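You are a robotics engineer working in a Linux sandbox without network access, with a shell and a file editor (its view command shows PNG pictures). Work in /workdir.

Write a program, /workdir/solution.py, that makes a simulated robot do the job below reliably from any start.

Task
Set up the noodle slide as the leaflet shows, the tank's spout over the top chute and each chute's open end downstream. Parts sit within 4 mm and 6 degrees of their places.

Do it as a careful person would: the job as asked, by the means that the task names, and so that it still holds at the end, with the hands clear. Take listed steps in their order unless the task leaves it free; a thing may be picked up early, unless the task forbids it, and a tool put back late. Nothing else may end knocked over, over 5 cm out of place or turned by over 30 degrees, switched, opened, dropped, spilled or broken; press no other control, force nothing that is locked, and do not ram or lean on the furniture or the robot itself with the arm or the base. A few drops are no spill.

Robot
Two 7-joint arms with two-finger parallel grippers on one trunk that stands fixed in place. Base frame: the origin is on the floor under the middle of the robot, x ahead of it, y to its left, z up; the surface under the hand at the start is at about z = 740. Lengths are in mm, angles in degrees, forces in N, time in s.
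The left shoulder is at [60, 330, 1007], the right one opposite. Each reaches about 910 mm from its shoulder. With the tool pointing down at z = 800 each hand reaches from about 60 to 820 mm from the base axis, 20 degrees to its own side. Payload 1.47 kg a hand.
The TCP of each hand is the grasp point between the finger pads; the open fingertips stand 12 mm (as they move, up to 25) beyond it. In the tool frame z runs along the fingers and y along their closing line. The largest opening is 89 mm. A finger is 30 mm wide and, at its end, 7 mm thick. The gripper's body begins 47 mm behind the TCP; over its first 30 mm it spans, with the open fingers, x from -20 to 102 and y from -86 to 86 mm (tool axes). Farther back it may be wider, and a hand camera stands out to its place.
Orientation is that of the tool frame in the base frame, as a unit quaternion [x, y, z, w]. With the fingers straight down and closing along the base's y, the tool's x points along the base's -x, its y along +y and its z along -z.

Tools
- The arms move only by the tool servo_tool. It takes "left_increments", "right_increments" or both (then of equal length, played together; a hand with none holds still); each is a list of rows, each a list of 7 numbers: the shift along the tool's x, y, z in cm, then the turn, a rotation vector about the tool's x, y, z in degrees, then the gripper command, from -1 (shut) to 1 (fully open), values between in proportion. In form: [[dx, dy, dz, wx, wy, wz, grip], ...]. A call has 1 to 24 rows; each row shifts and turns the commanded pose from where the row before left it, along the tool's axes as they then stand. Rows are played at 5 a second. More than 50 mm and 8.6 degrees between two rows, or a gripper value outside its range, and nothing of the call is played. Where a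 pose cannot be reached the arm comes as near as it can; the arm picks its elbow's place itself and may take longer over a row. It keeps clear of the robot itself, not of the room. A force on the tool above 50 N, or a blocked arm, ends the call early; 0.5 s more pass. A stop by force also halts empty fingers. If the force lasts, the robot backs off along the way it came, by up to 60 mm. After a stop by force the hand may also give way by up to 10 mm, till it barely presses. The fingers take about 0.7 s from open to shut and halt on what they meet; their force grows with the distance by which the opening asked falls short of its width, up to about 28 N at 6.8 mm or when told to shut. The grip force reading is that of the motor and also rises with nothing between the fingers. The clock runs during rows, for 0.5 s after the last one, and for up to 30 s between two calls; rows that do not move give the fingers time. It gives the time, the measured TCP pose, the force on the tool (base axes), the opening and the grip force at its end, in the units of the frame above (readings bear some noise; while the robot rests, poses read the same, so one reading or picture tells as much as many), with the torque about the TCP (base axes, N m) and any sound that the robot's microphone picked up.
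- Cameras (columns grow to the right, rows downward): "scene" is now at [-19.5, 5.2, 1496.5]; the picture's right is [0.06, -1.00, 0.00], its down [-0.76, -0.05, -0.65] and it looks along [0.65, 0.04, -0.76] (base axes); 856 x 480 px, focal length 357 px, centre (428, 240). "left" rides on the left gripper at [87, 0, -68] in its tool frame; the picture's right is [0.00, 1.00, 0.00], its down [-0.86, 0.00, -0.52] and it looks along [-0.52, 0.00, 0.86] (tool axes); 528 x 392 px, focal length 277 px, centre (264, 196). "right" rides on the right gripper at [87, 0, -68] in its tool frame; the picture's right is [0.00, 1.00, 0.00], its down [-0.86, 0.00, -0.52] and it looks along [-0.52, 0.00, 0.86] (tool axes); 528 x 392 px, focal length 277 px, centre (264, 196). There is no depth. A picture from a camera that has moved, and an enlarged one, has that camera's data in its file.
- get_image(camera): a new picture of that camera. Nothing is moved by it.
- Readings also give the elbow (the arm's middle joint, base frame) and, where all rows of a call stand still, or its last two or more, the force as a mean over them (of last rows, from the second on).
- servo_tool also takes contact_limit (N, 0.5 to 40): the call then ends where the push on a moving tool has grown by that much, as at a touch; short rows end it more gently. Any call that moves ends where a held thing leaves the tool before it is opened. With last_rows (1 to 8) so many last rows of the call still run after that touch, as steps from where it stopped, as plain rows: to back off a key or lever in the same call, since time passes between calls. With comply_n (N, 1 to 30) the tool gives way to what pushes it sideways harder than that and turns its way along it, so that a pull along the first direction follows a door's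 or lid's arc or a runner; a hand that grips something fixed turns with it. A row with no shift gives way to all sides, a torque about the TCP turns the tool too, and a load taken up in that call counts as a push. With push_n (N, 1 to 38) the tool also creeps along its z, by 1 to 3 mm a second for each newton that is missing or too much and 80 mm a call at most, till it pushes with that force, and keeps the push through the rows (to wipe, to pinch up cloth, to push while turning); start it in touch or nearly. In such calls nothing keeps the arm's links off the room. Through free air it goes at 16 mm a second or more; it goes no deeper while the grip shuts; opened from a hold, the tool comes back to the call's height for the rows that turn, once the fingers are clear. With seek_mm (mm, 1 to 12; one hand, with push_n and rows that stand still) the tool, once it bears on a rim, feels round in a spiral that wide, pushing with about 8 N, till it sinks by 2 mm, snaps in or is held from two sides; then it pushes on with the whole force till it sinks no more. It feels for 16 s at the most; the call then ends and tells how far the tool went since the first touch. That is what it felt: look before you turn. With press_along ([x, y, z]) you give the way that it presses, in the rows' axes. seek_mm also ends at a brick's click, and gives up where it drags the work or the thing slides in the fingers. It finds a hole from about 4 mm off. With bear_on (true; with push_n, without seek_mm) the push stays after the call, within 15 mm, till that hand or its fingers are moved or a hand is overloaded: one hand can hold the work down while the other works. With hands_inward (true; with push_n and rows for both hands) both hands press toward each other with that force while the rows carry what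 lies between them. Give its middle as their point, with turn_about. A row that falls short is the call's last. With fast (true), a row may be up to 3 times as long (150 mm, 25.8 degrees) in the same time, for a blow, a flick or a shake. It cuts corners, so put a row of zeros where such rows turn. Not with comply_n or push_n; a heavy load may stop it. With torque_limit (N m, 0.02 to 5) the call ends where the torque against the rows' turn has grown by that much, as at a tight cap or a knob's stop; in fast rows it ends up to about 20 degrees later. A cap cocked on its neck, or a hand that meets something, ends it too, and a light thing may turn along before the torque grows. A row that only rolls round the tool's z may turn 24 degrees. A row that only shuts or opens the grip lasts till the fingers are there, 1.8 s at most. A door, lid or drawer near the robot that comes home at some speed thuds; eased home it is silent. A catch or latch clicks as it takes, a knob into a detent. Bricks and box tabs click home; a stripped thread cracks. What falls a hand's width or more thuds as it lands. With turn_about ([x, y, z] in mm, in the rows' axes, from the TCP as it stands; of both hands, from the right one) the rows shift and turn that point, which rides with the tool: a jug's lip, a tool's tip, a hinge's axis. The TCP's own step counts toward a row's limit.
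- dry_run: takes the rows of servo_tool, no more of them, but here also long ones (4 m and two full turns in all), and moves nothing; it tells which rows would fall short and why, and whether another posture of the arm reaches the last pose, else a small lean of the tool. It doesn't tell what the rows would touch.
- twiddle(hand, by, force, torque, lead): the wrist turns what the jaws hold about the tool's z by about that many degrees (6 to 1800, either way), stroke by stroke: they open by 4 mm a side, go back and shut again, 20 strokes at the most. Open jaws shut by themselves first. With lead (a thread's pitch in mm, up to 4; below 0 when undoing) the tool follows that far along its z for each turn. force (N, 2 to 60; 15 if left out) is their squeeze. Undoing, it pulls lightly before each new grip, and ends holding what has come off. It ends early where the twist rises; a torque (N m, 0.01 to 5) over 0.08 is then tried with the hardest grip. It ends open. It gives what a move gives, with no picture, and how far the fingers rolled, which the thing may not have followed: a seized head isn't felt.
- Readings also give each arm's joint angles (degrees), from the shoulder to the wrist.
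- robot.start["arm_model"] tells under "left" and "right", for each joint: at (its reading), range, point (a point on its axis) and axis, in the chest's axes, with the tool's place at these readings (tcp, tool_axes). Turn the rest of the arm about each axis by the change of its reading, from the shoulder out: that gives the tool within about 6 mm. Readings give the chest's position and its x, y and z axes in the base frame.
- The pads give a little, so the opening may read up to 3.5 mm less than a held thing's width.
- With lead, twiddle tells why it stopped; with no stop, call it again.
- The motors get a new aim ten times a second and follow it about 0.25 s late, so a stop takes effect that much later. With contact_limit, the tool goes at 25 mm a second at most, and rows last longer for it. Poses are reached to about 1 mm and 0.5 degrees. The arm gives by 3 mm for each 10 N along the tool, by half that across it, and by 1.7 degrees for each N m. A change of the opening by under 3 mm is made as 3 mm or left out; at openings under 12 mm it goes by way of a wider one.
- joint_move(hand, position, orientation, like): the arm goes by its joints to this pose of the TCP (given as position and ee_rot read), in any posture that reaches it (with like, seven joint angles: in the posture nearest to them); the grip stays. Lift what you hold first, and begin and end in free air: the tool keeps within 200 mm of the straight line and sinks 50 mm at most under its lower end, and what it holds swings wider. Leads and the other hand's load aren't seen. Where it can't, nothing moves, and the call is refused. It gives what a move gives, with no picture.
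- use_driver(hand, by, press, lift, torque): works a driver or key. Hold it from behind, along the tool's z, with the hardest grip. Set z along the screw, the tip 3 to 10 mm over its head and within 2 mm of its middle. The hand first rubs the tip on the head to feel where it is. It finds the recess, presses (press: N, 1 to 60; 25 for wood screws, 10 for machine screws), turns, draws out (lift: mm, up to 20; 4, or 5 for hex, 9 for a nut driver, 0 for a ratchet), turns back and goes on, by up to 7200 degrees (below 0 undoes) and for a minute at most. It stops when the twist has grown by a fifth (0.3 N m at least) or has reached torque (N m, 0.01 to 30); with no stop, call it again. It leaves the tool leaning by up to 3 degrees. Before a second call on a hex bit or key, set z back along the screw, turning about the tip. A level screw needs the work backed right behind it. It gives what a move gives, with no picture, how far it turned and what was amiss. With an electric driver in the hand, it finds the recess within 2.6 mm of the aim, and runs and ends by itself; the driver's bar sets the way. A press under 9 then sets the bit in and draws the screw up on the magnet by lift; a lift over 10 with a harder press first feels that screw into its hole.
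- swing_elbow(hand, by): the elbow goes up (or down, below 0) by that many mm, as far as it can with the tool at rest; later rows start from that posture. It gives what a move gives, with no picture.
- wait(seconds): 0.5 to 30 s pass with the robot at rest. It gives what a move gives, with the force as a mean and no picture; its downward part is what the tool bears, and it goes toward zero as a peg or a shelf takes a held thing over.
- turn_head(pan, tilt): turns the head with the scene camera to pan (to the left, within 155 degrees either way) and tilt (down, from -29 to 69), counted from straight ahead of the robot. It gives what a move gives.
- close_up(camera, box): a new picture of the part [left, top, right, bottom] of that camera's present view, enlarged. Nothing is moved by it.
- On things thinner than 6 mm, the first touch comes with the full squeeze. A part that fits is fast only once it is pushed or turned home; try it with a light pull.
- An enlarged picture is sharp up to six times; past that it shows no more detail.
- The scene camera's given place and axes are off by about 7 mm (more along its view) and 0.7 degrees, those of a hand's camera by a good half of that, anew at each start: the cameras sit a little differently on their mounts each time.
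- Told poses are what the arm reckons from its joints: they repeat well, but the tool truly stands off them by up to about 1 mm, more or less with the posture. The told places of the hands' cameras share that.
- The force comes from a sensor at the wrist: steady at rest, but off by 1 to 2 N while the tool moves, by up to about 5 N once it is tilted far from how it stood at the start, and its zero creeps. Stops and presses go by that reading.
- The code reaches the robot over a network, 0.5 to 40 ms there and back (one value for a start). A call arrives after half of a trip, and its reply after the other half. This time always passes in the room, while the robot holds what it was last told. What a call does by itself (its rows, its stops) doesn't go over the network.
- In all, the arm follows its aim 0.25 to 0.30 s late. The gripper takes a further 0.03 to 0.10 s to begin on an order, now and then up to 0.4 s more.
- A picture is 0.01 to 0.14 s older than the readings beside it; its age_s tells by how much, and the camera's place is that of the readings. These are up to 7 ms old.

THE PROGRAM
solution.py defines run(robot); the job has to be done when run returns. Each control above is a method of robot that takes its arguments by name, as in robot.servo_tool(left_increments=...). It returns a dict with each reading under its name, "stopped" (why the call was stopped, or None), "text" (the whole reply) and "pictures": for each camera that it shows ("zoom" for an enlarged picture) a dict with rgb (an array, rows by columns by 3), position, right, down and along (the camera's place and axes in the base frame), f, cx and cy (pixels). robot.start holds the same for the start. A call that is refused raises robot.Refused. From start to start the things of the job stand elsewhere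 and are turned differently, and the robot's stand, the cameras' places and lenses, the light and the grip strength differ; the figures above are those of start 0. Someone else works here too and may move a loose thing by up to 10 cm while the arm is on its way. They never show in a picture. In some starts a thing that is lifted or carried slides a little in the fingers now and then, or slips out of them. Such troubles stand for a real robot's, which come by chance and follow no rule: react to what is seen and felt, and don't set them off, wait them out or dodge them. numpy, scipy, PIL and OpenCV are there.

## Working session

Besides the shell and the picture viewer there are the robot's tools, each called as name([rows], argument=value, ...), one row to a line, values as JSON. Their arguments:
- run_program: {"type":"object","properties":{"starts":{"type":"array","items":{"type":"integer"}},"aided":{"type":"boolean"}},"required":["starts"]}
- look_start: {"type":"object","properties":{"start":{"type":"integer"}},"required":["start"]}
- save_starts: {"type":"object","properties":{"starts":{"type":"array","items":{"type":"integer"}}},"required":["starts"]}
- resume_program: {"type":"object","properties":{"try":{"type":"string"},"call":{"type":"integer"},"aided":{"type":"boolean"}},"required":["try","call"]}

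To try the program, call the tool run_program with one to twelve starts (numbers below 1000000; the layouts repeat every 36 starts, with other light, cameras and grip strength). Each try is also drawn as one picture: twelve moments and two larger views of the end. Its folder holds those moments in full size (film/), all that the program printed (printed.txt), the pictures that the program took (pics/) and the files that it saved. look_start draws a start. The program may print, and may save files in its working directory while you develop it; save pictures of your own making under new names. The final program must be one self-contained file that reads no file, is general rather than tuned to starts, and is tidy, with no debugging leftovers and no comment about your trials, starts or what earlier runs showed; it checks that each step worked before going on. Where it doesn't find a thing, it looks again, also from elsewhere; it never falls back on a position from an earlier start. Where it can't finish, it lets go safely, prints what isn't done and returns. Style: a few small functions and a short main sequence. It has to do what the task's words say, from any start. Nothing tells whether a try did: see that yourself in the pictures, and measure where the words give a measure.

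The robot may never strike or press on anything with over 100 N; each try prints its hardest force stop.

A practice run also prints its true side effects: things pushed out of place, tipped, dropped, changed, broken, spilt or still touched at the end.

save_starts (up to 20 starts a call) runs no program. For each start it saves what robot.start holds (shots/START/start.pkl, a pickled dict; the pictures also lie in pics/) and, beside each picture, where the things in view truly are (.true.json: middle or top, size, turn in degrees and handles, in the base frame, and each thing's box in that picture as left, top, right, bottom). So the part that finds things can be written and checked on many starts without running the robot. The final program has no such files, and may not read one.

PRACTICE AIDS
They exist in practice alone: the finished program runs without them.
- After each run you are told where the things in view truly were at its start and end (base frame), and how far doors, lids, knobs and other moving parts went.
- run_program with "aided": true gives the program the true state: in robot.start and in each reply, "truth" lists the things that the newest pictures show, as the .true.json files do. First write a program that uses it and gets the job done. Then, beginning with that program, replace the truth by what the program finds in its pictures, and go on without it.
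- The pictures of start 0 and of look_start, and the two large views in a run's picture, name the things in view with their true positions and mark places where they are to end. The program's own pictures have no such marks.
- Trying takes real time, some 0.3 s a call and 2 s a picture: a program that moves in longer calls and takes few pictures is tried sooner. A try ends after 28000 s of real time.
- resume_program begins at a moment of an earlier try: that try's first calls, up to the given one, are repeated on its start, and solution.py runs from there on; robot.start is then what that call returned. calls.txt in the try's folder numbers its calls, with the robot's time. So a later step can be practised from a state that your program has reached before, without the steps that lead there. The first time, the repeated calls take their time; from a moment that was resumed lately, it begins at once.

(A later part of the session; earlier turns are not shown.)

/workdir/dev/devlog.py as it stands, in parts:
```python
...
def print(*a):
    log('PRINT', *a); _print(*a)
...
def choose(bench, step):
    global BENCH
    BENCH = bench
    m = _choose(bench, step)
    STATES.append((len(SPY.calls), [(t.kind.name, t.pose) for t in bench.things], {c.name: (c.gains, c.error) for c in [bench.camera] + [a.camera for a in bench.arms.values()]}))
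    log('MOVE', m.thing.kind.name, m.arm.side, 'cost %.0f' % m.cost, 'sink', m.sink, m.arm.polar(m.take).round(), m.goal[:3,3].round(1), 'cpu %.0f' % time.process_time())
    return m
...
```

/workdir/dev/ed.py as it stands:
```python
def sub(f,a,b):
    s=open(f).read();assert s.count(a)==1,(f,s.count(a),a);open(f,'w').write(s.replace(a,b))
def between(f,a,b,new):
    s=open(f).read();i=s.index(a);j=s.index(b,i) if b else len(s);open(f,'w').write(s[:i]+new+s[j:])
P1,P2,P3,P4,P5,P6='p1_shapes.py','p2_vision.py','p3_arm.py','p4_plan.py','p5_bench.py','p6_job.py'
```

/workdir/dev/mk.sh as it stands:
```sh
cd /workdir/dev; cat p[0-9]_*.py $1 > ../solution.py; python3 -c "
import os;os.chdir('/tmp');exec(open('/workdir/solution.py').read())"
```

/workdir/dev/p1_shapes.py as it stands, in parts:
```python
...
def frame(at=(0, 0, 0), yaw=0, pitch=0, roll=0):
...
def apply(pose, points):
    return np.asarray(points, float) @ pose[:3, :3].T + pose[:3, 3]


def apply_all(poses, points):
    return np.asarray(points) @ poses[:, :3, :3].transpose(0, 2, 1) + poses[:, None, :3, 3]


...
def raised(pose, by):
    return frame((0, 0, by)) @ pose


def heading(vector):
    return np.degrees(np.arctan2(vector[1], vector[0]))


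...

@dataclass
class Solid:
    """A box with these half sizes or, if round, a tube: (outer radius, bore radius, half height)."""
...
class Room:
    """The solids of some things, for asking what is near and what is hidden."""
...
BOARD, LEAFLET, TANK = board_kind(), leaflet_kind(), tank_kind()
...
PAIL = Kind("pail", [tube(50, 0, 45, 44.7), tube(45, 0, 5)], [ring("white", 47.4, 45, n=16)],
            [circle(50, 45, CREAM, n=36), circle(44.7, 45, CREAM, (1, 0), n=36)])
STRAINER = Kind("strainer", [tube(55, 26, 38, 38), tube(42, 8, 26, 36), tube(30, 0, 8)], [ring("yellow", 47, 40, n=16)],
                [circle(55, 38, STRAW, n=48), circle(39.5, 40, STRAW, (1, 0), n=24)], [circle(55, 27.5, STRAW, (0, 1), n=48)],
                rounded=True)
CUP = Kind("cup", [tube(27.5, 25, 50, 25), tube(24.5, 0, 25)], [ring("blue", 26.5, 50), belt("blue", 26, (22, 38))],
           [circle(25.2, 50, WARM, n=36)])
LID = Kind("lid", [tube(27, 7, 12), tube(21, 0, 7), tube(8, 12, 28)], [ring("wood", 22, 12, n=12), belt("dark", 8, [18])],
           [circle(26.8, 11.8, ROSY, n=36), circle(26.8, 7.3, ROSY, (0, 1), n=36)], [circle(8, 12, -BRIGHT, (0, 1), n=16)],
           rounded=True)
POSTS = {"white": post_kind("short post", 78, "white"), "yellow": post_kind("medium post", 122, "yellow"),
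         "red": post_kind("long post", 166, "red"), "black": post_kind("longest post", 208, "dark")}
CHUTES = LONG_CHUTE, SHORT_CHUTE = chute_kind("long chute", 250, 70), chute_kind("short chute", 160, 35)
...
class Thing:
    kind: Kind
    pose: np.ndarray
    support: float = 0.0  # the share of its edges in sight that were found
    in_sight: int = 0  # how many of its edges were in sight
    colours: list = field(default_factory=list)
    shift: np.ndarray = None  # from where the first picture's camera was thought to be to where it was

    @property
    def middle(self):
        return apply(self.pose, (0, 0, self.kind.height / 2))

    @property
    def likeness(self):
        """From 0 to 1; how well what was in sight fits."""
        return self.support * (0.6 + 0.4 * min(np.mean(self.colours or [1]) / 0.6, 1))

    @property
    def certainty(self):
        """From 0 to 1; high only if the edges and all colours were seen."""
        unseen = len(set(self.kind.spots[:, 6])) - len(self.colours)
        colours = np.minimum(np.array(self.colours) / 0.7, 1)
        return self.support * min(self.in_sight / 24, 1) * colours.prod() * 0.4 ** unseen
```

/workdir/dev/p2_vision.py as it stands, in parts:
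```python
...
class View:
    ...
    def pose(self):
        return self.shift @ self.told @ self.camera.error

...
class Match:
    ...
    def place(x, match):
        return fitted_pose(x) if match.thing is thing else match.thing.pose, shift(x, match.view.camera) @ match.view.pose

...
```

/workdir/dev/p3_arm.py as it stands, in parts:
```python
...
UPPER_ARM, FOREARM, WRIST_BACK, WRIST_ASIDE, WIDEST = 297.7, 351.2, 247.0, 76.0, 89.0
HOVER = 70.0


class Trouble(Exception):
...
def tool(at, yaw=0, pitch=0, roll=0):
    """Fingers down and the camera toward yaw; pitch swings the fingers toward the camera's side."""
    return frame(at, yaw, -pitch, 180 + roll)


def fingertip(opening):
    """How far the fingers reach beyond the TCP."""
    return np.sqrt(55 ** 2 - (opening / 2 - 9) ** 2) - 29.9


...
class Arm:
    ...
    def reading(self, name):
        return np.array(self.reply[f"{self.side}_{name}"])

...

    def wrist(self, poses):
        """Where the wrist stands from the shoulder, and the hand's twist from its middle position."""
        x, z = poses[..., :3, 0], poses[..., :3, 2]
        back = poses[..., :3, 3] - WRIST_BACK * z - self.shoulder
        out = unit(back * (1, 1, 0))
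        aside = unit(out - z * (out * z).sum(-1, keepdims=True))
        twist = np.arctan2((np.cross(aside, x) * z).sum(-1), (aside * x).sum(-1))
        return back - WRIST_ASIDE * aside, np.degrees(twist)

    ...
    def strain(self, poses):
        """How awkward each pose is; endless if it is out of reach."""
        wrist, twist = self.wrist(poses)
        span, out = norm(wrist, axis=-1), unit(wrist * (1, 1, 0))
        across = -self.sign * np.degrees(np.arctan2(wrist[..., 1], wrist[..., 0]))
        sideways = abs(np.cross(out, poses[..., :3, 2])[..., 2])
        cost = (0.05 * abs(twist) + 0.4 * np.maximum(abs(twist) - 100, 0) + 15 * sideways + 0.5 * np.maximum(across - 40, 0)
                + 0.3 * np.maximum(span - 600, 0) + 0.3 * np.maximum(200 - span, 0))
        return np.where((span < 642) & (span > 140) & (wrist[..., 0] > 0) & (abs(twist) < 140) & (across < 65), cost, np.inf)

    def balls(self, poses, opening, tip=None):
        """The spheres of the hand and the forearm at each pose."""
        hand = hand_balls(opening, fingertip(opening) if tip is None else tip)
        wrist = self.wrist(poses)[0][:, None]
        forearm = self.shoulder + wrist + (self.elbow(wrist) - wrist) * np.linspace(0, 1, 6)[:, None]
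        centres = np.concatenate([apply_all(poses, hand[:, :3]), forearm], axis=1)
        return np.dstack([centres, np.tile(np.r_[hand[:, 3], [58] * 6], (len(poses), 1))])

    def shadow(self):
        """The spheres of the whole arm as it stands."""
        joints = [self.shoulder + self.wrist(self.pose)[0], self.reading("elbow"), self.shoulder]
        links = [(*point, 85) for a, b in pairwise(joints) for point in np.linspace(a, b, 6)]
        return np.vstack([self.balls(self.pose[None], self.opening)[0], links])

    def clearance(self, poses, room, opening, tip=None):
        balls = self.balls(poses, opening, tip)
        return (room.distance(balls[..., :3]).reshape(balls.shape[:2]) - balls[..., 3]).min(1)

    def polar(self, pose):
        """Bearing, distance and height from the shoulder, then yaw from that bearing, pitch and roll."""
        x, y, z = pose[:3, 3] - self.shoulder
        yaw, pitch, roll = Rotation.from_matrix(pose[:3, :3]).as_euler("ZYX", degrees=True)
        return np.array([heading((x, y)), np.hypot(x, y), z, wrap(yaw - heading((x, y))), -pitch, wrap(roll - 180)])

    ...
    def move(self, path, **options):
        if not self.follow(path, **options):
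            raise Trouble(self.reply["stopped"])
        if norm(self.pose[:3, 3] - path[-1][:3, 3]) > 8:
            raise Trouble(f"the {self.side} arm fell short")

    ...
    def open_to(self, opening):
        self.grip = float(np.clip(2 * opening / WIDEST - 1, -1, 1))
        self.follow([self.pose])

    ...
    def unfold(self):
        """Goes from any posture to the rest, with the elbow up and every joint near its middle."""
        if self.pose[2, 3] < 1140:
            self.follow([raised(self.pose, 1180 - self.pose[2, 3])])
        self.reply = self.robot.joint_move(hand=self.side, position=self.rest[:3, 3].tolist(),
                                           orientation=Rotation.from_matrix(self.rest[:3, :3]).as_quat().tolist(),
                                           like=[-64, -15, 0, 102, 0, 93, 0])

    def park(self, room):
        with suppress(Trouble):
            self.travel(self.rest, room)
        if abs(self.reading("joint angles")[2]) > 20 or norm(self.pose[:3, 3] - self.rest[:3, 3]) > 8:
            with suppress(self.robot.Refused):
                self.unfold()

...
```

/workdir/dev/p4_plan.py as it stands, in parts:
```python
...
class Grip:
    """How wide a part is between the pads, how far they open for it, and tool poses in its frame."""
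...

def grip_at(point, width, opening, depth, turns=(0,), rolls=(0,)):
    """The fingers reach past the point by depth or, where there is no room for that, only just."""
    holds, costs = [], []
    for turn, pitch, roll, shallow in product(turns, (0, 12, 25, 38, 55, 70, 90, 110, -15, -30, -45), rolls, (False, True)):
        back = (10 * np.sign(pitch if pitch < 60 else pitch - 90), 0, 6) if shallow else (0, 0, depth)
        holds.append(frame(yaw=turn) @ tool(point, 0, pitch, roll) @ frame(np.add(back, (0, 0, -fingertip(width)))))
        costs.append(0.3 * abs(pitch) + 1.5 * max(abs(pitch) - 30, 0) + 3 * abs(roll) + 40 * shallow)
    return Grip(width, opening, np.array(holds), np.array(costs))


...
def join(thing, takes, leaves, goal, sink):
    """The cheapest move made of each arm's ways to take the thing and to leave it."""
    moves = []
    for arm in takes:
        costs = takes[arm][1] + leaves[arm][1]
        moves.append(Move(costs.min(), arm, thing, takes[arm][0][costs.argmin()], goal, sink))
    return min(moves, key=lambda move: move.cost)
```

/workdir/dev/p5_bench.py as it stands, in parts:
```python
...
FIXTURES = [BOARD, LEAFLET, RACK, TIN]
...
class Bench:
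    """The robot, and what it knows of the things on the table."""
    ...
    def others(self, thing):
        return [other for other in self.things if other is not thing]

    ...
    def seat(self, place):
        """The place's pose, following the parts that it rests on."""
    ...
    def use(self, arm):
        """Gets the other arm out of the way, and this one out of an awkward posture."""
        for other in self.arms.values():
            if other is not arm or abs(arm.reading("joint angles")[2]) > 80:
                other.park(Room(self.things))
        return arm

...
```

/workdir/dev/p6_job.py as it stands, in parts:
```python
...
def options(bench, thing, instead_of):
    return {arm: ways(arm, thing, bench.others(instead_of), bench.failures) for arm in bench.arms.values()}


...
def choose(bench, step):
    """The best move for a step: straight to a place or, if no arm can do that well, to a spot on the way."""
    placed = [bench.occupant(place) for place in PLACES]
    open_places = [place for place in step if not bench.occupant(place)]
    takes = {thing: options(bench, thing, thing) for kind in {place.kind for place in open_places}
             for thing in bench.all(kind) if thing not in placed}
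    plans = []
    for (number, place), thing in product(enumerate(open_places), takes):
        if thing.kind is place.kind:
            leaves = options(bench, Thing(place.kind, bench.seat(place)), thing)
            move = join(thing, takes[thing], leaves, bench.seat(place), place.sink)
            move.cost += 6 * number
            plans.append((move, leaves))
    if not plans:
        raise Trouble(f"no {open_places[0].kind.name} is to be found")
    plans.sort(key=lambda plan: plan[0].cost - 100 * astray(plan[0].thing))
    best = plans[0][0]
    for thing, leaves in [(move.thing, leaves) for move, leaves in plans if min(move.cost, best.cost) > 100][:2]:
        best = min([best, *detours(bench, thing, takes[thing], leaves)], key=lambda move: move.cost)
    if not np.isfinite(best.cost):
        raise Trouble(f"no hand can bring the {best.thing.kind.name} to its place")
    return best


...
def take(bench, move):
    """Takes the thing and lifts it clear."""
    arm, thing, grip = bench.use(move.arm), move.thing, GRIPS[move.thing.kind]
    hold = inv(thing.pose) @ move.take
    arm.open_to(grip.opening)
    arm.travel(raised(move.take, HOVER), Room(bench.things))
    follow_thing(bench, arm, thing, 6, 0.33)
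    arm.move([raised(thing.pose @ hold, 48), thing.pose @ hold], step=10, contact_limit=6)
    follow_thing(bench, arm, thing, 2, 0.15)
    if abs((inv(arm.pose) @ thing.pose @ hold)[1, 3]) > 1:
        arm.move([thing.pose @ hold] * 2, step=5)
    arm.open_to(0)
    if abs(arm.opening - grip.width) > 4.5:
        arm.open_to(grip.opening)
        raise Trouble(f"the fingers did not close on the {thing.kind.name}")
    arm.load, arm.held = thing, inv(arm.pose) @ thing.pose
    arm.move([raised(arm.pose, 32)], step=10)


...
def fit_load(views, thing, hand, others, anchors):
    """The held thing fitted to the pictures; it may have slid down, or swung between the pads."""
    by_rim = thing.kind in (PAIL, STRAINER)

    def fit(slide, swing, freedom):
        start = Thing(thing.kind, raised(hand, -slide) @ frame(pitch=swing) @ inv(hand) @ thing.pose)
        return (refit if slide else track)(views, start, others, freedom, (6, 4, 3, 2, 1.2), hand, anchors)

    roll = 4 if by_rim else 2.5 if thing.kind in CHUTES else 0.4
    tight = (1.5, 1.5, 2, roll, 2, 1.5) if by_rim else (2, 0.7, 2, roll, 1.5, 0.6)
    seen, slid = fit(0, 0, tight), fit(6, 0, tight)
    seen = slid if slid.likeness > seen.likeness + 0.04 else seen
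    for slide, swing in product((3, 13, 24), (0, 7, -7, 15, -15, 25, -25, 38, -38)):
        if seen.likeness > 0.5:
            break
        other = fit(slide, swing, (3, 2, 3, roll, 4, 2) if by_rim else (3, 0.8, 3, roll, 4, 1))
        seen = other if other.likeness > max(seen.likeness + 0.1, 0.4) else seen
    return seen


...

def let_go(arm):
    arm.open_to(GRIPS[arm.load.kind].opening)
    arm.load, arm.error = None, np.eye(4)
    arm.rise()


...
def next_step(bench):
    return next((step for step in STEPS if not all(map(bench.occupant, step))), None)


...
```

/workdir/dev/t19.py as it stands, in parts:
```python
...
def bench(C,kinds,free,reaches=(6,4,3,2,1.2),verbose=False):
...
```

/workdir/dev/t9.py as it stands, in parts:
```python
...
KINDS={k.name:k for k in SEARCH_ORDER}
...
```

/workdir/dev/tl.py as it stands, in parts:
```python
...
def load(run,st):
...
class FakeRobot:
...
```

View /workdir/pics/m.png

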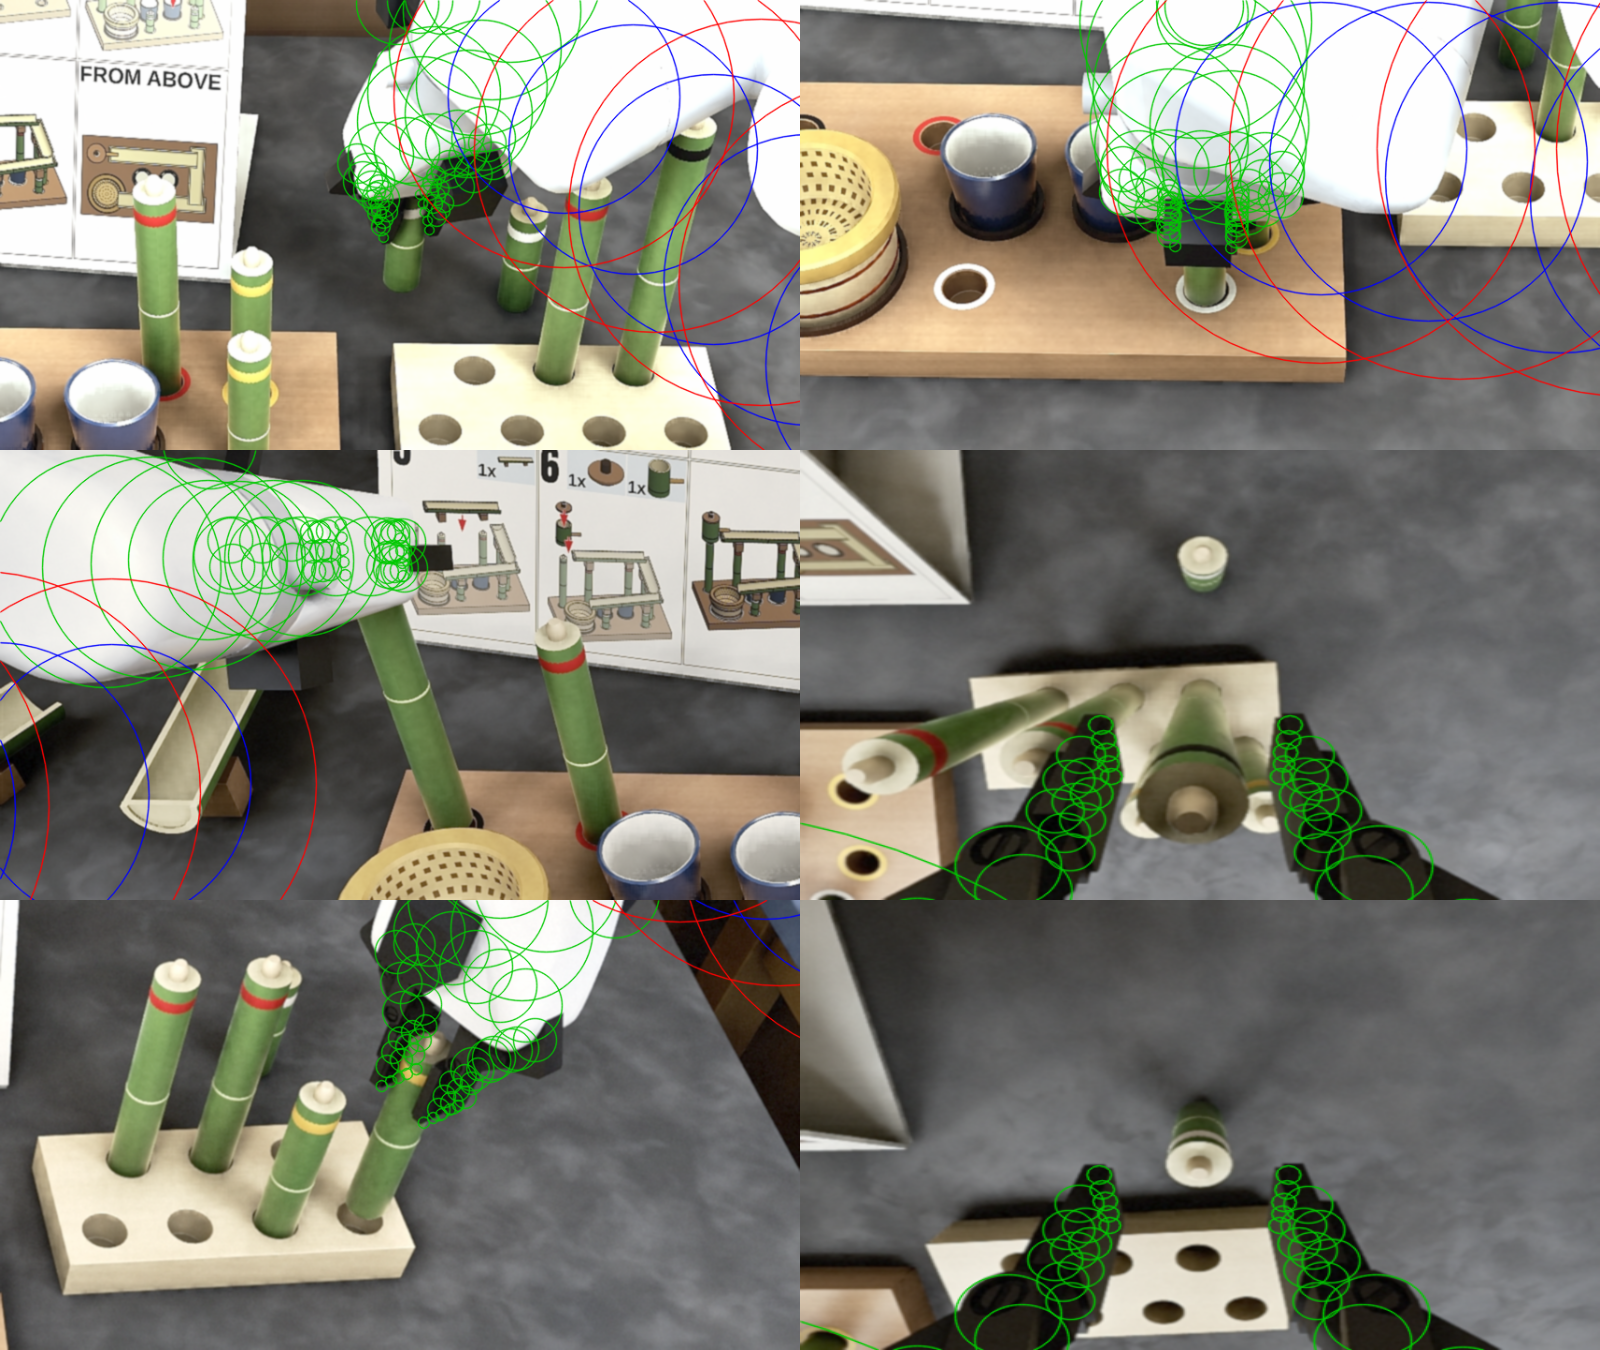

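```bash
cd /workdir/dev; grep -h "joint n=0" ../runs/015_start4[12]/log.txt | sed -E 's/.*(joint n=0 .).*q (\[[^]]*\]).*/\1 \2/' | sort | uniq -c; grep -h " \[2[23][0-9]\.[0-9], -\?6[78]" ../runs/015_start4[12]/log.txt | grep servo | sed -E 's/.*n=[0-9]+ (.).*q (\[[^]]*\]).*/\1 \2/' | sort | uniq | head -30; grep -n "CHUTE = \|CHUTES = " p1_shapes.py
cat > e.py <<'E'
from ed import *
sub(P3,'''        joints = [self.shoulder + self.wrist(self.pose)[0], self.reading("elbow"), self.shoulder]
        links = [(*point, 85) for a, b in pairwise(joints) for point in np.linspace(a, b, 6)]
        return np.vstack([self.balls(self.pose[None], self.opening)[0], links])
''','''        joints = [(*self.shoulder + self.wrist(self.pose)[0], 58), (*self.reading("elbow"), 85), (*self.shoulder, 85)]
        return np.vstack([self.balls(self.pose[None], self.opening)[0], *(np.linspace(a, b, 7) for a, b in pairwise(joints))])
''')
sub(P3,'''HOVER = 70.0
''','''HOVER = 70.0
REST_ANGLES = [-64, -15, 0, 102, 0, 93, 0]
''')
sub(P3,"like=[-64, -15, 0, 102, 0, 93, 0])","like=REST_ANGLES)")
sub(P3,'''        if abs(self.reading("joint angles")[2]) > 20 or norm(self.pose[:3, 3] - self.rest[:3, 3]) > 8:
''','''        if abs(self.reading("joint angles") - REST_ANGLES).max() > 25 or norm(self.pose[:3, 3] - self.rest[:3, 3]) > 8:
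''')
sub(P3,'''    def wrist(self, poses):''','''    @property
    def awkward(self):
        """Whether the elbow has swung far round or the wrist has flipped."""
        angles = self.reading("joint angles")
        return abs(angles[2]) > 80 or angles[5] < 0

    def wrist(self, poses):''')
sub(P5,'''abs(arm.reading("joint angles")[2]) > 80:''','''arm.awkward:''')
sub(P3,"+ 0.3 * np.maximum(span - 600, 0) + 0.3 * np.maximum(200 - span, 0))","+ 0.3 * np.maximum(span - 600, 0) + 6 * np.maximum(span - 634, 0) + 0.3 * np.maximum(200 - span, 0))")
between(P4,'def grip_at(','@dataclass\nclass Move','''def grip_at(points, width, opening, depth, turns=(0,), rolls=(0,)):
    """The fingers reach past a point, best the first, by depth or, where there is no room for that, only just."""
    holds, costs = [], []
    pitches = (0, 12, 25, 38, 55, 70, 90, 110, -15, -30, -45)
    for point, turn, pitch, roll, shallow in product(points, turns, pitches, rolls, (False, True)):
        back = (10 * np.sign(pitch if pitch < 60 else pitch - 90), 0, 6) if shallow else (0, 0, depth)
        holds.append(tool(point, turn, pitch, roll) @ frame(np.add(back, (0, 0, -fingertip(width)))))
        costs.append(0.3 * abs(pitch) + 1.5 * max(abs(pitch) - 30, 0) + 3 * abs(roll) + 40 * shallow + 25 * (point != points[0]))
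    return Grip(width, opening, np.array(holds), np.array(costs))


GRIPS = {PAIL: grip_at([(0, 47.4, 36)], 7, 32, 12), STRAINER: grip_at([(0, 46, 33)], 19, 42, 11),
         CUP: grip_at([(0, 0, 44)], 55, 76, 16), LID: grip_at([(0, 0, 22)], 16, 40, 7.5),
         TANK: grip_at([(0, 0, 56)], 52, 72, 18, range(0, 360, 15)),
         **{kind: grip_at([(0, 0, 42), (-40, 0, 45), (40, 0, 39)], 44, 64, 19, (0, 180), (0, -8, 8)) for kind in CHUTES},
         **{kind: grip_at([(0, 0, kind.height - 25)], 24, 42, 18) for kind in POSTS.values()}}


def blind(kind):
    """Which holds put the hand's camera so straight over a post that it cannot see the foot."""
    return (norm(apply_all(GRIPS[kind].holds, [(87, 0, -68)])[:, 0, :2], axis=1) < 35) & (kind in POSTS.values())


def gaps(arm, poses, room, grip, opening):
    """How near the hand comes to things on its way down to each pose."""
    gap = np.full(len(poses), 99.0)
    for lift in (0, 15, 32, 50, HOVER):
        clear = gap > 1
        gap[clear] = np.minimum(gap[clear], arm.clearance(raised(poses[clear], lift), room, opening, fingertip(grip.width)))
    return gap


def opening_at(arm, pose, thing, others):
    """The opening that the thing's grip asks for, or less where the fingers would come too near to another."""
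    grip, room = GRIPS[thing.kind], Room(others)
    return max(np.arange(grip.opening, grip.width + 5, -1),
               key=lambda opening: min(gaps(arm, pose[None], room, grip, opening)[0], (opening - grip.width) / 2, 4))


def ways(arm, thing, others, failures=(), held=None):
    """For each hold on the thing, or the one it is held by, the best tool pose to come down to, and its cost."""
    grip = GRIPS[thing.kind]
    holds, costs = (grip.holds, grip.costs) if held is None else (inv(held)[None], [0])
    spins = np.array([frame(yaw=yaw) for yaw in range(0, 1 if thing.kind.period else 360, 15)])
    poses = (thing.pose @ spins @ holds[:, None]).reshape(-1, 4, 4)
    costs = np.maximum(arm.strain(poses), arm.strain(raised(poses, HOVER))) + np.repeat(costs, len(spins)) / 2
    for failed in failures:
        costs += 30 * (abs(poses - failed)[:, :3, :3].max((1, 2)) < 0.3) * (norm(thing.middle - failed[:3, 3]) < 130)
    tried = np.flatnonzero(np.isfinite(costs) & (poses[:, 2, 2] < -0.3))
    tried = tried[gaps(arm, poses[tried], Room([thing] if held is None else []), grip, grip.opening) > 1]
    room = Room([other for other in others if norm(other.middle - thing.middle) < other.kind.radius + 450])
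    gap = np.zeros(len(poses))
    gap[tried] = gaps(arm, poses[tried], room, grip, grip.opening)
    tight = tried[gap[tried] < 3]
    gap[tight] = np.minimum(gaps(arm, poses[tight], room, grip, grip.width + 6), 3)
    costs += 2 * np.maximum(12 - gap, 0) + 10 * np.maximum(5 - gap, 0) + np.where(gap > 1, 0, np.inf)
    best = costs.reshape(-1, len(spins)).argmin(1) + len(spins) * np.arange(len(holds))
    return poses[best], costs[best]


''')
sub(P6,'''            leaves = options(bench, Thing(place.kind, bench.seat(place)), thing)
''','''            leaves = options(bench, Thing(place.kind, bench.seat(place)), thing)
            leaves = {arm: (poses, costs + 100 * blind(place.kind)) for arm, (poses, costs) in leaves.items()}
''')
sub(P6,'''    hold = inv(thing.pose) @ move.take
    arm.open_to(grip.opening)
''','''    hold, opening = inv(thing.pose) @ move.take, opening_at(arm, move.take, thing, bench.others(thing))
    arm.open_to(opening)
''')
sub(P6,'''        arm.open_to(grip.opening)
        raise''','''        arm.open_to(opening)
        raise''')
sub(P6,'''def let_go(arm):
    arm.open_to(GRIPS[arm.load.kind].opening)
''','''def let_go(bench, arm):
    arm.open_to(opening_at(arm, arm.pose, arm.load, bench.others(arm.load)))
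''')
s=open(P6).read().replace("let_go(arm)","let_go(bench, arm)");open(P6,'w').write(s)
sub(P6,'''    seen, slid = fit(0, 0, tight), fit(6, 0, tight)
    seen = slid if slid.likeness > seen.likeness + 0.04 else seen
''','''    seen, slid = fit(0, 0, tight), fit(6, 0, tight)
    seen = slid if slid.beats(seen, 0.04) else seen
''')
sub(P6,"seen = other if other.likeness > max(seen.likeness + 0.1, 0.4) else seen","seen = other if other.likeness > 0.4 and other.beats(seen, 0.1) else seen")
sub(P1,'''    @property
    def certainty(self):''','''    def beats(self, other, margin):
        """Whether this fit is the better one, and not only because less of it is in sight."""
        return self.likeness > other.likeness + margin and self.support * self.in_sight > other.support * other.in_sight

    @property
    def certainty(self):''')
E
python3 e.py && sh mk.sh devlog.py; cat t26.py | head -30; sed -n 1,12p tl.py
```

```text
      1 joint n=0 l [-62 -15  -1 102   0  93   0]
      1 joint n=0 l [-63 -15  -1 102   0  93   0]
      1 joint n=0 l [-64 -15   0 102   0  92   0]
      1 joint n=0 l [-64 -15   0 102   0  93   0]
      1 joint n=0 l [-64 -15   0 103   0  92   0]
      3 joint n=0 r [-63 -15  -1 102   0  93   0]
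      2 joint n=0 r [-64 -15   0 102   0  93   0]
      1 joint n=0 r [-64 -15  -1 103   0  92   0]
l [-113  -20   38  102   12   95  -12]
l [-117  -22   40  102   14   95  -14]
l [-157   40  126  100  -33  104   31]
l [-49 -16 -12 102  -3  93   3]
l [-63 -15  -1 102   0  93   0]
l [-64 -15   0 102   0  92   0]
l [-64 -15   0 103   0  92   0]
l [-75 -15   9 102   2  93  -2]
l [-77 -16  10 102   3  93  -3]
l [-78 -15  12 102   3  93  -3]
l [-79 -15  12 102   3  93  -3]
l [-79 -16  12 103   3  93  -3]
l [-84 -16  17 102   4  93  -4]
l [-85 -16  17 102   4  93  -4]
l [-85 -16  17 102   5  93  -5]
r [  3 -26 -49 100 -20  98  19]
r [  3 -27 -48 102 -20  97  19]
r [  8 -31 -51 102 -23  98  23]
r [  9 -30 -51 101 -23  98  22]
r [-158   40  126  100  -33  104   31]
r [-158   40  127  100  -33  104   31]
r [-46 -15 -14 102  -4  93   4]
r [-46 -16 -14 102  -4  93   4]
r [-63 -15  -1 102   0  93   0]
r [-64 -15   0 102   0  93   0]
r [-64 -15   0 103   0  92   0]
r [-65 -15   1 102   0  92   0]
r [-65 -15   1 103   0  92   0]
r [-72 -15   7 102   2  92  -2]
r [-73 -15   7 102   2  92  -2]
330:CHUTES = LONG_CHUTE, SHORT_CHUTE = chute_kind("long chute", 250, 70), chute_kind("short chute", 160, 35)
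from t24 import *
for args in [('013_start6',510,550,'short post'),('013_start6',313,356,'medium post')]:
    B,V=case(*args);t=B.things[-1];print('axis',t.pose[:3,2]);grip=GRIPS[t.kind]
    pickle.dump([(x.kind.name,x.pose) for x in B.things],open('/tmp/b_%s.pkl'%args[3][:3],'wb'))
    spins=np.array([frame(yaw=yaw) for yaw in range(0,360,15)])
    for arm in B.arms.values():
        for h,H in enumerate(grip.holds):
            P=t.pose@spins@H;i=P[:,2,2].argmin();p=P[i][None]
            if p[0,2,2]>-.5:continue
            print(arm.side,h,'z %.2f'%p[0,2,2],'strain',arm.strain(p),arm.wrist(p)[1].round(),norm(arm.wrist(p)[0]).round(),'own',arm.clearance(p,Room([t]),grip.opening,fingertip(grip.width)),'oth',[(o.kind.name,arm.clearance(p,Room([o]),grip.opening,fingertip(grip.width)).round(1)[0].item()) for o in B.others(t) if arm.clearance(p,Room([o]),grip.opening,fingertip(grip.width))[0]<arm.clearance(p,Room([]),grip.opening,fingertip(grip.width))[0]-.1])
"test helpers"
import pickle,json,glob,time,sys
import numpy as np,cv2
np.set_printoptions(precision=2,suppress=True,linewidth=170)
from mont import mont
for f in sorted(glob.glob('/workdir/dev/p[0-9]_*.py')):exec(compile(open(f).read(),f,'exec'),globals())
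NAMES={'noodle slide board':BOARD,'short bamboo post':POSTS['white'],'medium bamboo post':POSTS['yellow'],'long bamboo post':POSTS['red'],'longest bamboo post':POSTS['black'],'long bamboo chute':LONG_CHUTE,'short bamboo chute':SHORT_CHUTE,'catch pail':PAIL,'woven strainer':STRAINER,'dipping cup':CUP,'bamboo water tank':TANK,'tank lid':LID}
def true_things(tr):
    out=[]
    for t in tr:
        if t['name'] not in NAMES:continue
        k=NAMES[t['name']];T=frame([*t['centre'][:2],t['foot_top_z'][0]],t['yaw'])
```

```bash
cd /workdir/dev; cat > t33.py <<'E'
"planner through the whole job on the known layouts, or on mixtures of them"
from t9 import *
import os
def layouts():
    out={}
    for r in sorted(os.listdir('/workdir/runs')):
        p=f'/workdir/runs/{r}/states.pkl'
        if r>='011' and os.path.exists(p):
            S=pickle.load(open(p,'rb'))
            if S and len(S[0][1])>=19:out[int(r.split('start')[1])%36]=S[0][1]
    return out
S0=pickle.load(open('/workdir/shots/0/start.pkl','rb'))
def play(things):
    B=Bench(FakeRobot(S0));B.things=things;B.ground=[t.pose[:2,3] for t in things];s='';worst=0
    for i in range(26):
        step=next_step(B)
        if not step:break
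        try:m=choose(B,step)
        except Trouble as e:s+=' FAIL '+str(e);worst=999;break
        o=opening_at(m.arm,m.take,m.thing,B.others(m.thing));h=inv(m.thing.pose)@m.take
        s+=' '+('R:' if not m.sink else '')+''.join(w[0]+w[-1] for w in m.thing.kind.name.split())
        if m.cost>45 or o<GRIPS[m.thing.kind].opening:s+='(%d p%d%s)'%(m.cost,m.arm.polar(m.take)[4],' o%d'%o if o<GRIPS[m.thing.kind].opening else '')
        if m.thing.kind in CHUTES and abs(h[0,3])>25:s+='[x%d]'%h[0,3]
        m.thing.pose=m.goal;worst=max(worst,m.cost)
    else:s+=' LOOP'
    return s,worst
def gap(a,b):
    flat=lambda t:cv2.convexHull(np.float32(apply(t.pose,t.kind.skin)[:,:2]))
    A,B=flat(a),flat(b)
    d=lambda P,Q:min(-cv2.pointPolygonTest(Q,p.tolist(),True) for i in range(len(P)) for p in np.linspace(P[i-1,0],P[i,0],8))
    return min(d(A,B),d(B,A))
if __name__=='__main__':
    L=layouts()
    for n in sorted(L)[int(sys.argv[1])::2]:
        T=[Thing(KINDS[k],p) for k,p in L[n]];t0=time.time()
        loose=[t for t in T if not (t.kind in POSTS.values() and t.pose[2,3]>743)]
        g=sorted((gap(a,b),a.kind.name,b.kind.name) for i,a in enumerate(loose) for b in loose[:i] if norm(a.middle-b.middle)<400)[:2]
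        b=T[0].pose[:2,3].round()
        print(n,b,play(T)[0],'| %.0fs'%(time.time()-t0),['%.0f %s/%s'%x for x in g],flush=True)
E
(python3 t33.py 0 > o1.txt 2>&1 & python3 t33.py 1 > o2.txt 2>&1; wait); cat o1.txt o2.txt | sort -n
```

```text
0 [580.  82.]  pl sr cp cp stpt mmpt mmpt lgpt lgpt stpt ltpt(79 p-45) lgce stce lgce tk R:ld(49 p0) ld | 11s ['16 short post/rack', '28 pail/rack']
1 [557.   9.]  pl sr cp cp stpt ltpt mmpt mmpt lgpt lgpt stpt(45 p24) lgce stce lgce R:tk(51 p25) tk ld(63 p11) | 13s ['20 long chute/board', '24 long chute/long chute']
2 [578.  47.]  pl sr cp cp stpt stpt mmpt mmpt lgpt lgpt ltpt(57 p24) lgce stce lgce tk ld(89 p37) | 10s ['19 long chute/board', '35 lid/short post']
3 [529. 125.]  pl sr cp cp stpt stpt mmpt mmpt lgpt lgpt ltpt(81 p-45) lgce stce lgce tk ld(97 p38) | 11s ['25 leaflet/board', '26 pail/rack']
4 [531.  95.]  pl sr cp cp stpt ltpt mmpt mmpt lgpt lgpt stpt lgce stce lgce tk ld(65 p24) | 13s ['27 pail/rack', '32 strainer/rack']
5 [560. 146.]  pl sr cp cp stpt mmpt mmpt lgpt stpt lgpt ltpt(84 p70) lgce stce lgce tk ld(50 p0) | 10s ['17 rack/board', '18 short chute/long chute']
6 [521.  40.]  pl sr cp cp stpt ltpt mmpt mmpt lgpt lgpt stpt lgce stce lgce tk ld(87 p38) | 11s ['17 long chute/board', '24 long chute/long chute']
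7 [510. 145.]  pl sr cp cp stpt ltpt lgpt stpt mmpt lgpt mmpt lgce stce lgce tk ld | 11s ['18 long chute/long chute', '26 long chute/board']
8 [465.  30.]  pl sr cp cp stpt ltpt mmpt mmpt lgpt lgpt stpt lgce stce lgce tk ld | 14s ['15 short post/rack', '28 rack/board']
9 [665. 134.]  pl sr cp cp mmpt mmpt lgpt(46 p24) stpt R:ltpt ltpt lgpt(91 p69) stpt(48 p24) lgce stce lgce tk ld(56 p24) | 11s ['29 pail/rack', '34 tank/short chute']
10 [433. 238.]  pl sr cp cp stpt ltpt mmpt mmpt lgpt lgpt stpt lgce stce(41 p0 o61) lgce tk ld | 12s ['23 short chute/long chute', '24 pail/rack']
11 [593.  -6.]  pl sr cp cp stpt ltpt mmpt mmpt stpt lgpt lgpt lgce stce lgce tk ld(73 p37) | 9s ['21 strainer/rack', '23 long chute/long chute']
12 [564.  60.]  pl sr cp cp stpt stpt ltpt mmpt mmpt lgpt lgpt lgce stce R:lgce(58 p0) lgce tk ld | 11s ['18 tank/long chute', '24 tank/board']
13 [520.  41.]  pl sr cp cp stpt ltpt mmpt mmpt lgpt lgpt stpt lgce stce lgce tk ld(74 p37) | 13s ['28 strainer/pail', '28 cup/board']
14 [530.  59.]  pl sr cp cp stpt ltpt mmpt mmpt lgpt lgpt stpt lgce stce lgce tk ld(89 p37) | 12s ['17 long chute/board', '37 lid/strainer']
15 [566.  64.]  pl sr cp cp stpt mmpt mmpt lgpt lgpt stpt(45 p24) ltpt(61 p24) lgce stce lgce tk ld(74 p25) | 10s ['28 long chute/board', '34 long chute/long chute']
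16 [479.  81.]  pl sr cp cp stpt stpt ltpt mmpt mmpt lgpt lgpt lgce(55 p0 o50) stce lgce tk ld | 15s ['18 long chute/long chute', '21 rack/board']
17 [614. 160.]  pl sr cp cp stpt mmpt mmpt lgpt lgpt stpt(45 p24) ltpt(83 p70) lgce stce lgce tk ld(90 p38) | 9s ['24 short post/board', '25 rack/board']
18 [595. 153.]  pl sr cp cp ltpt lgpt mmpt mmpt lgpt stpt(51 p24) R:stpt stpt lgce stce lgce tk ld | 12s ['21 rack/board', '23 long chute/long chute']
19 [583. 176.]  pl sr cp cp stpt mmpt mmpt lgpt lgpt ltpt(90 p70) R:stpt(86 p37) stpt lgce stce lgce tk ld(64 p11) | 11s ['21 rack/leaflet', '24 long chute/long chute']
```

```bash
cd /workdir/dev; python3 - <<'E'
from ed import *
sub(P6,"if min(move.cost, best.cost) > 100]","if min(move.cost, best.cost) > 65]")
E
cat > t34.py <<'E'
"planner on jittered, crowded layouts"
from t33 import *
L=layouts();rng=np.random.default_rng(int(sys.argv[1]));keys=sorted(L)
for rep in range(int(sys.argv[2])):
    n=keys[rng.integers(len(keys))];T=[Thing(KINDS[k],p.copy()) for k,p in L[n]]
    d=frame((*rng.normal(0,(25,25)),0))
    for t in T:t.pose=d@t.pose
    loose=[t for t in T if not (t.kind in POSTS.values() and t.pose[2,3]>743)]
    for it in range(3):
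      for t in loose:
        if t.kind in FIXTURES:continue
        old=t.pose;near=lambda:min([gap(t,o) for o in loose if o is not t and norm(o.middle-t.middle)<o.kind.radius+t.kind.radius+40]+[60]);g0=near()
        for k in range(6):
            t.pose=frame((*rng.normal(0,18,2),0))@old@frame(yaw=rng.normal(0,4)+180*(rng.random()<.3))
            if 15<near()<max(g0,20) and 330<t.pose[0,3]<830:break
        else:t.pose=old
    P=[(t.kind.name,t.pose) for t in T];s,w=play(T)
    import re
    print(n,T[0].pose[:2,3].round(),' '.join(x for x in re.findall(r'(?:R:)?\w+\([^)]*\)(?:\[\S*\])?|R:\w+|\w+\[\S*\]|FAIL.*|LOOP',s)),flush=True)
    if w>150:pickle.dump(P,open(f'/tmp/hard_{sys.argv[1]}_{rep}.pkl','wb'));print('   saved',sys.argv[1],rep)
E
(python3 t34.py 1 24 > o1.txt 2>&1 & python3 t34.py 2 24 > o2.txt 2>&1; wait); cat o1.txt o2.txt
```

```text
9 [686. 142.] lgpt(63 p24) R:ltpt(47 p24) R:lgpt(45 p11) stpt(49 p24) lgce(42 p0 o51) lgce(92 p-15)[x-41] ld(58 p24)
10 [448. 246.] 
17 [569. 156.] stpt(46 p25) R:ltpt R:ld(50 p0)
16 [466.  71.] lgce(41 p0 o57)
13 [505.  40.] R:ld(51 p0)
16 [422. 114.] lgce(52 p0 o51) stce(62 p-15)[x41]
0 [561. 104.] stpt(45 p24) R:ltpt R:ld(46 p0)
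6 [546.  62.] R:ld(49 p0)
11 [553. -54.] stce(45 p-29) ld(57 p24)
17 [638. 146.] stpt(50 p24) R:lgpt R:ltpt R:ld(88 p0) ld(57 p24)
16 [467.  38.] 
0 [579.  57.] ltpt(45 p24) lgce[x-39] R:stce(61 p-15) R:ld(52 p0)
12 [556.  88.] 
12 [567.  47.] 
3 [532. 117.] R:ltpt R:ld(45 p0)
12 [586.  75.] R:mmpt(46 p12)
6 [503.  29.] R:ld(49 p0)
12 [590.  24.] lgce(45 p12 o53) R:lgce(65 p0)
18 [566. 177.] stpt(46 p24)
0 [603.  54.] R:ltpt FAIL no hand can bring the long chute to its place
   saved 1 19
7 [515. 147.] 
1 [531.  21.] stpt(81 p-30) lgce(35 p0 o62)
8 [465.  17.] R:ld
12 [569.  27.] 
16 [466.  71.] lgce(81 p0 o51)
5 [555. 182.] R:ltpt stce[x40]
7 [508. 138.] R:mmpt
4 [499.  90.] stce(56 p0 o51) ld(62 p25)
15 [551.  87.] R:ltpt lgce(40 p0 o63) R:ld(48 p0)
3 [536.  99.] R:ltpt lgce(41 p0 o52) R:ld
15 [541.  38.] R:ld(52 p0)
14 [559.  59.] R:ld(55 p0)
17 [650. 147.] stpt(48 p25) R:ltpt R:lgpt R:ld(87 p0) ld(57 p24)
2 [632.  68.] lgpt(59 p24 o36) lgpt(51 p24) R:ltpt(51 p24) lgce(45 p-15) R:ld(90 p0) ld(60 p24)
1 [503.   1.] stpt(73 p-14) lgce(42 p0 o60) R:ld(66 p0)
3 [531. 149.] R:ltpt R:ld
5 [591. 103.] R:ltpt ld(69 p24)
9 [618. 123.] R:lgpt R:ltpt lgce(41 p0 o51) ld(56 p24)
13 [558.  45.] R:ld(53 p0)
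17 [590. 137.] stpt(45 p11) R:ltpt R:ld(71 p0)
10 [469. 213.] R:ltpt stce(79 p-30)[x42]
19 [539. 159.] R:ltpt stpt(56 p24) lgce[x-40] ld(64 p11)
14 [573.  44.] ld(81 p37)
13 [504.  64.] lgce(40 p0 o52) R:ld(49 p0)
12 [550. 101.] lgce(39 p0 o53) R:lgce(58 p0)
4 [530. 115.] lgce[x-39] ld(71 p24)
11 [536.  12.] R:ld(50 p0)
1 [529. -15.] stpt(57 p24) tk(62 p-30) ld(70 p24)
```

```bash
cd /workdir/dev; cat > t35.py <<'E'
from t33 import *
T=[Thing(KINDS[k],p) for k,p in pickle.load(open(sys.argv[1],'rb'))]
print(play(T))
im=np.full((700,1400,3),255,np.uint8)
for t in T:
    P=apply(t.pose,t.kind.skin)[:,:2];P=np.c_[760-P[:,1],1000-P[:,0]]
    cv2.polylines(im,[cv2.convexHull(np.int32(P))],True,(0,0,0),1);cv2.putText(im,t.kind.name[:9],tuple(P.mean(0).astype(int).tolist()),0,.35,(200,0,0))
cv2.imwrite('/workdir/pics/m.png',im)
for t in T:
    if t.kind in CHUTES:print(t.pose[:3,3],heading(t.pose[:3,0]),sorted((round(gap(t,o)),o.kind.name) for o in T if o is not t)[:3],[ways(a,t,[o for o in T if o is not t])[1].min() for a in Bench(FakeRobot(S0)).arms.values()])
E
python3 t35.py /tmp/hard_1_19.pkl
```

```text
(' pl sr cp cp stpt mmpt mmpt lgpt lgpt stpt R:ltpt ltpt lgce stce FAIL no hand can bring the long chute to its place', 999)
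[546.73   6.   824.  ] 97.81386107528816 [(-70, 'board'), (-22, 'short chute'), (-22, 'short post')] [np.float64(2.426792640966393), np.float64(3.1597681297112645)]
[818.42 391.23 740.19] -81.03709666857735 [(15, 'leaflet'), (111, 'tank'), (119, 'tin')] [np.float64(inf), np.float64(inf)]
[638.9  -77.24 868.  ] -172.18613892471186 [(-77, 'board'), (-22, 'long chute'), (-22, 'medium post')] [np.float64(11.61686047492502), np.float64(0.7886666281020097)]
```

View /workdir/pics/m.png

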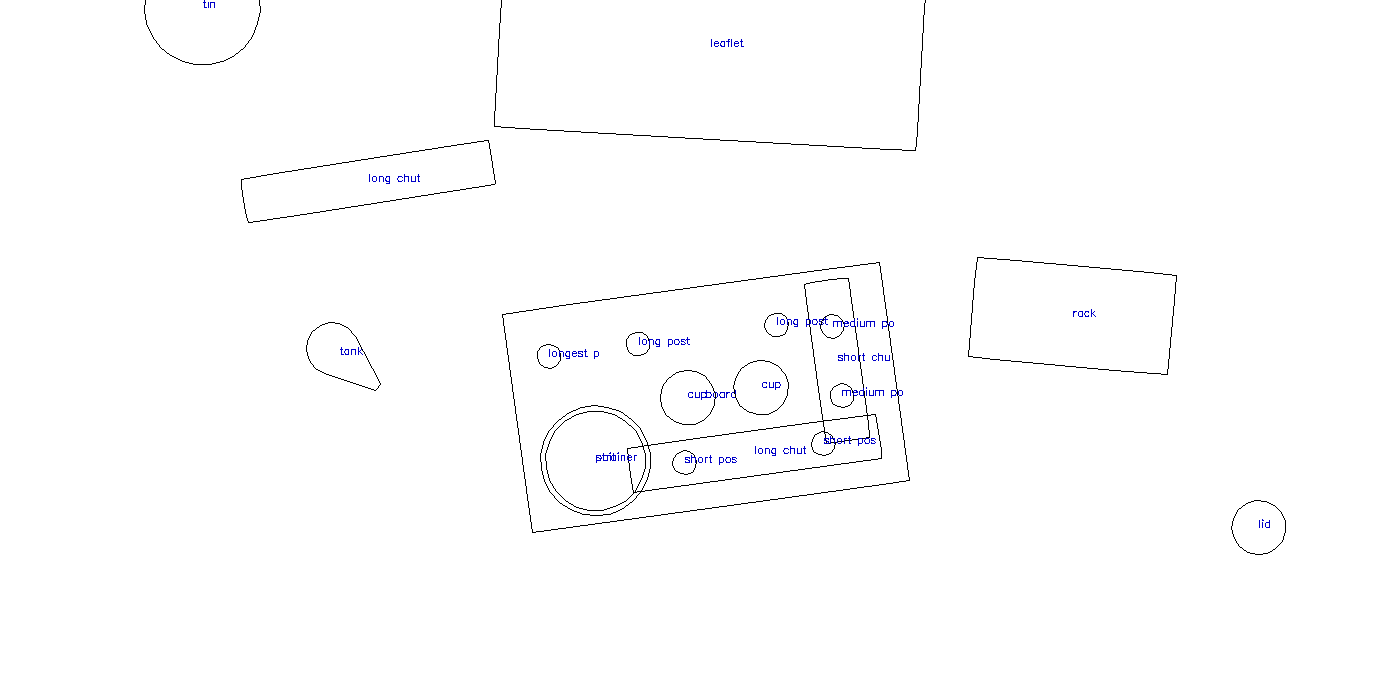

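```bash
cd /workdir/dev; python3 - <<'E'
from ed import *
sub(P4,"(0, 180), (0, -8, 8))","(0, 180), (0, -8, 8, -16, 16))")
E
python3 t35.py /tmp/hard_1_19.pkl | head -1; sh mk.sh devlog.py
```

```text
(' pl sr cp cp stpt mmpt mmpt lgpt lgpt stpt R:ltpt ltpt lgce stce lgce(64 p0) tk R:ld(70 p0) ld', np.float64(70.26769442810598))
```

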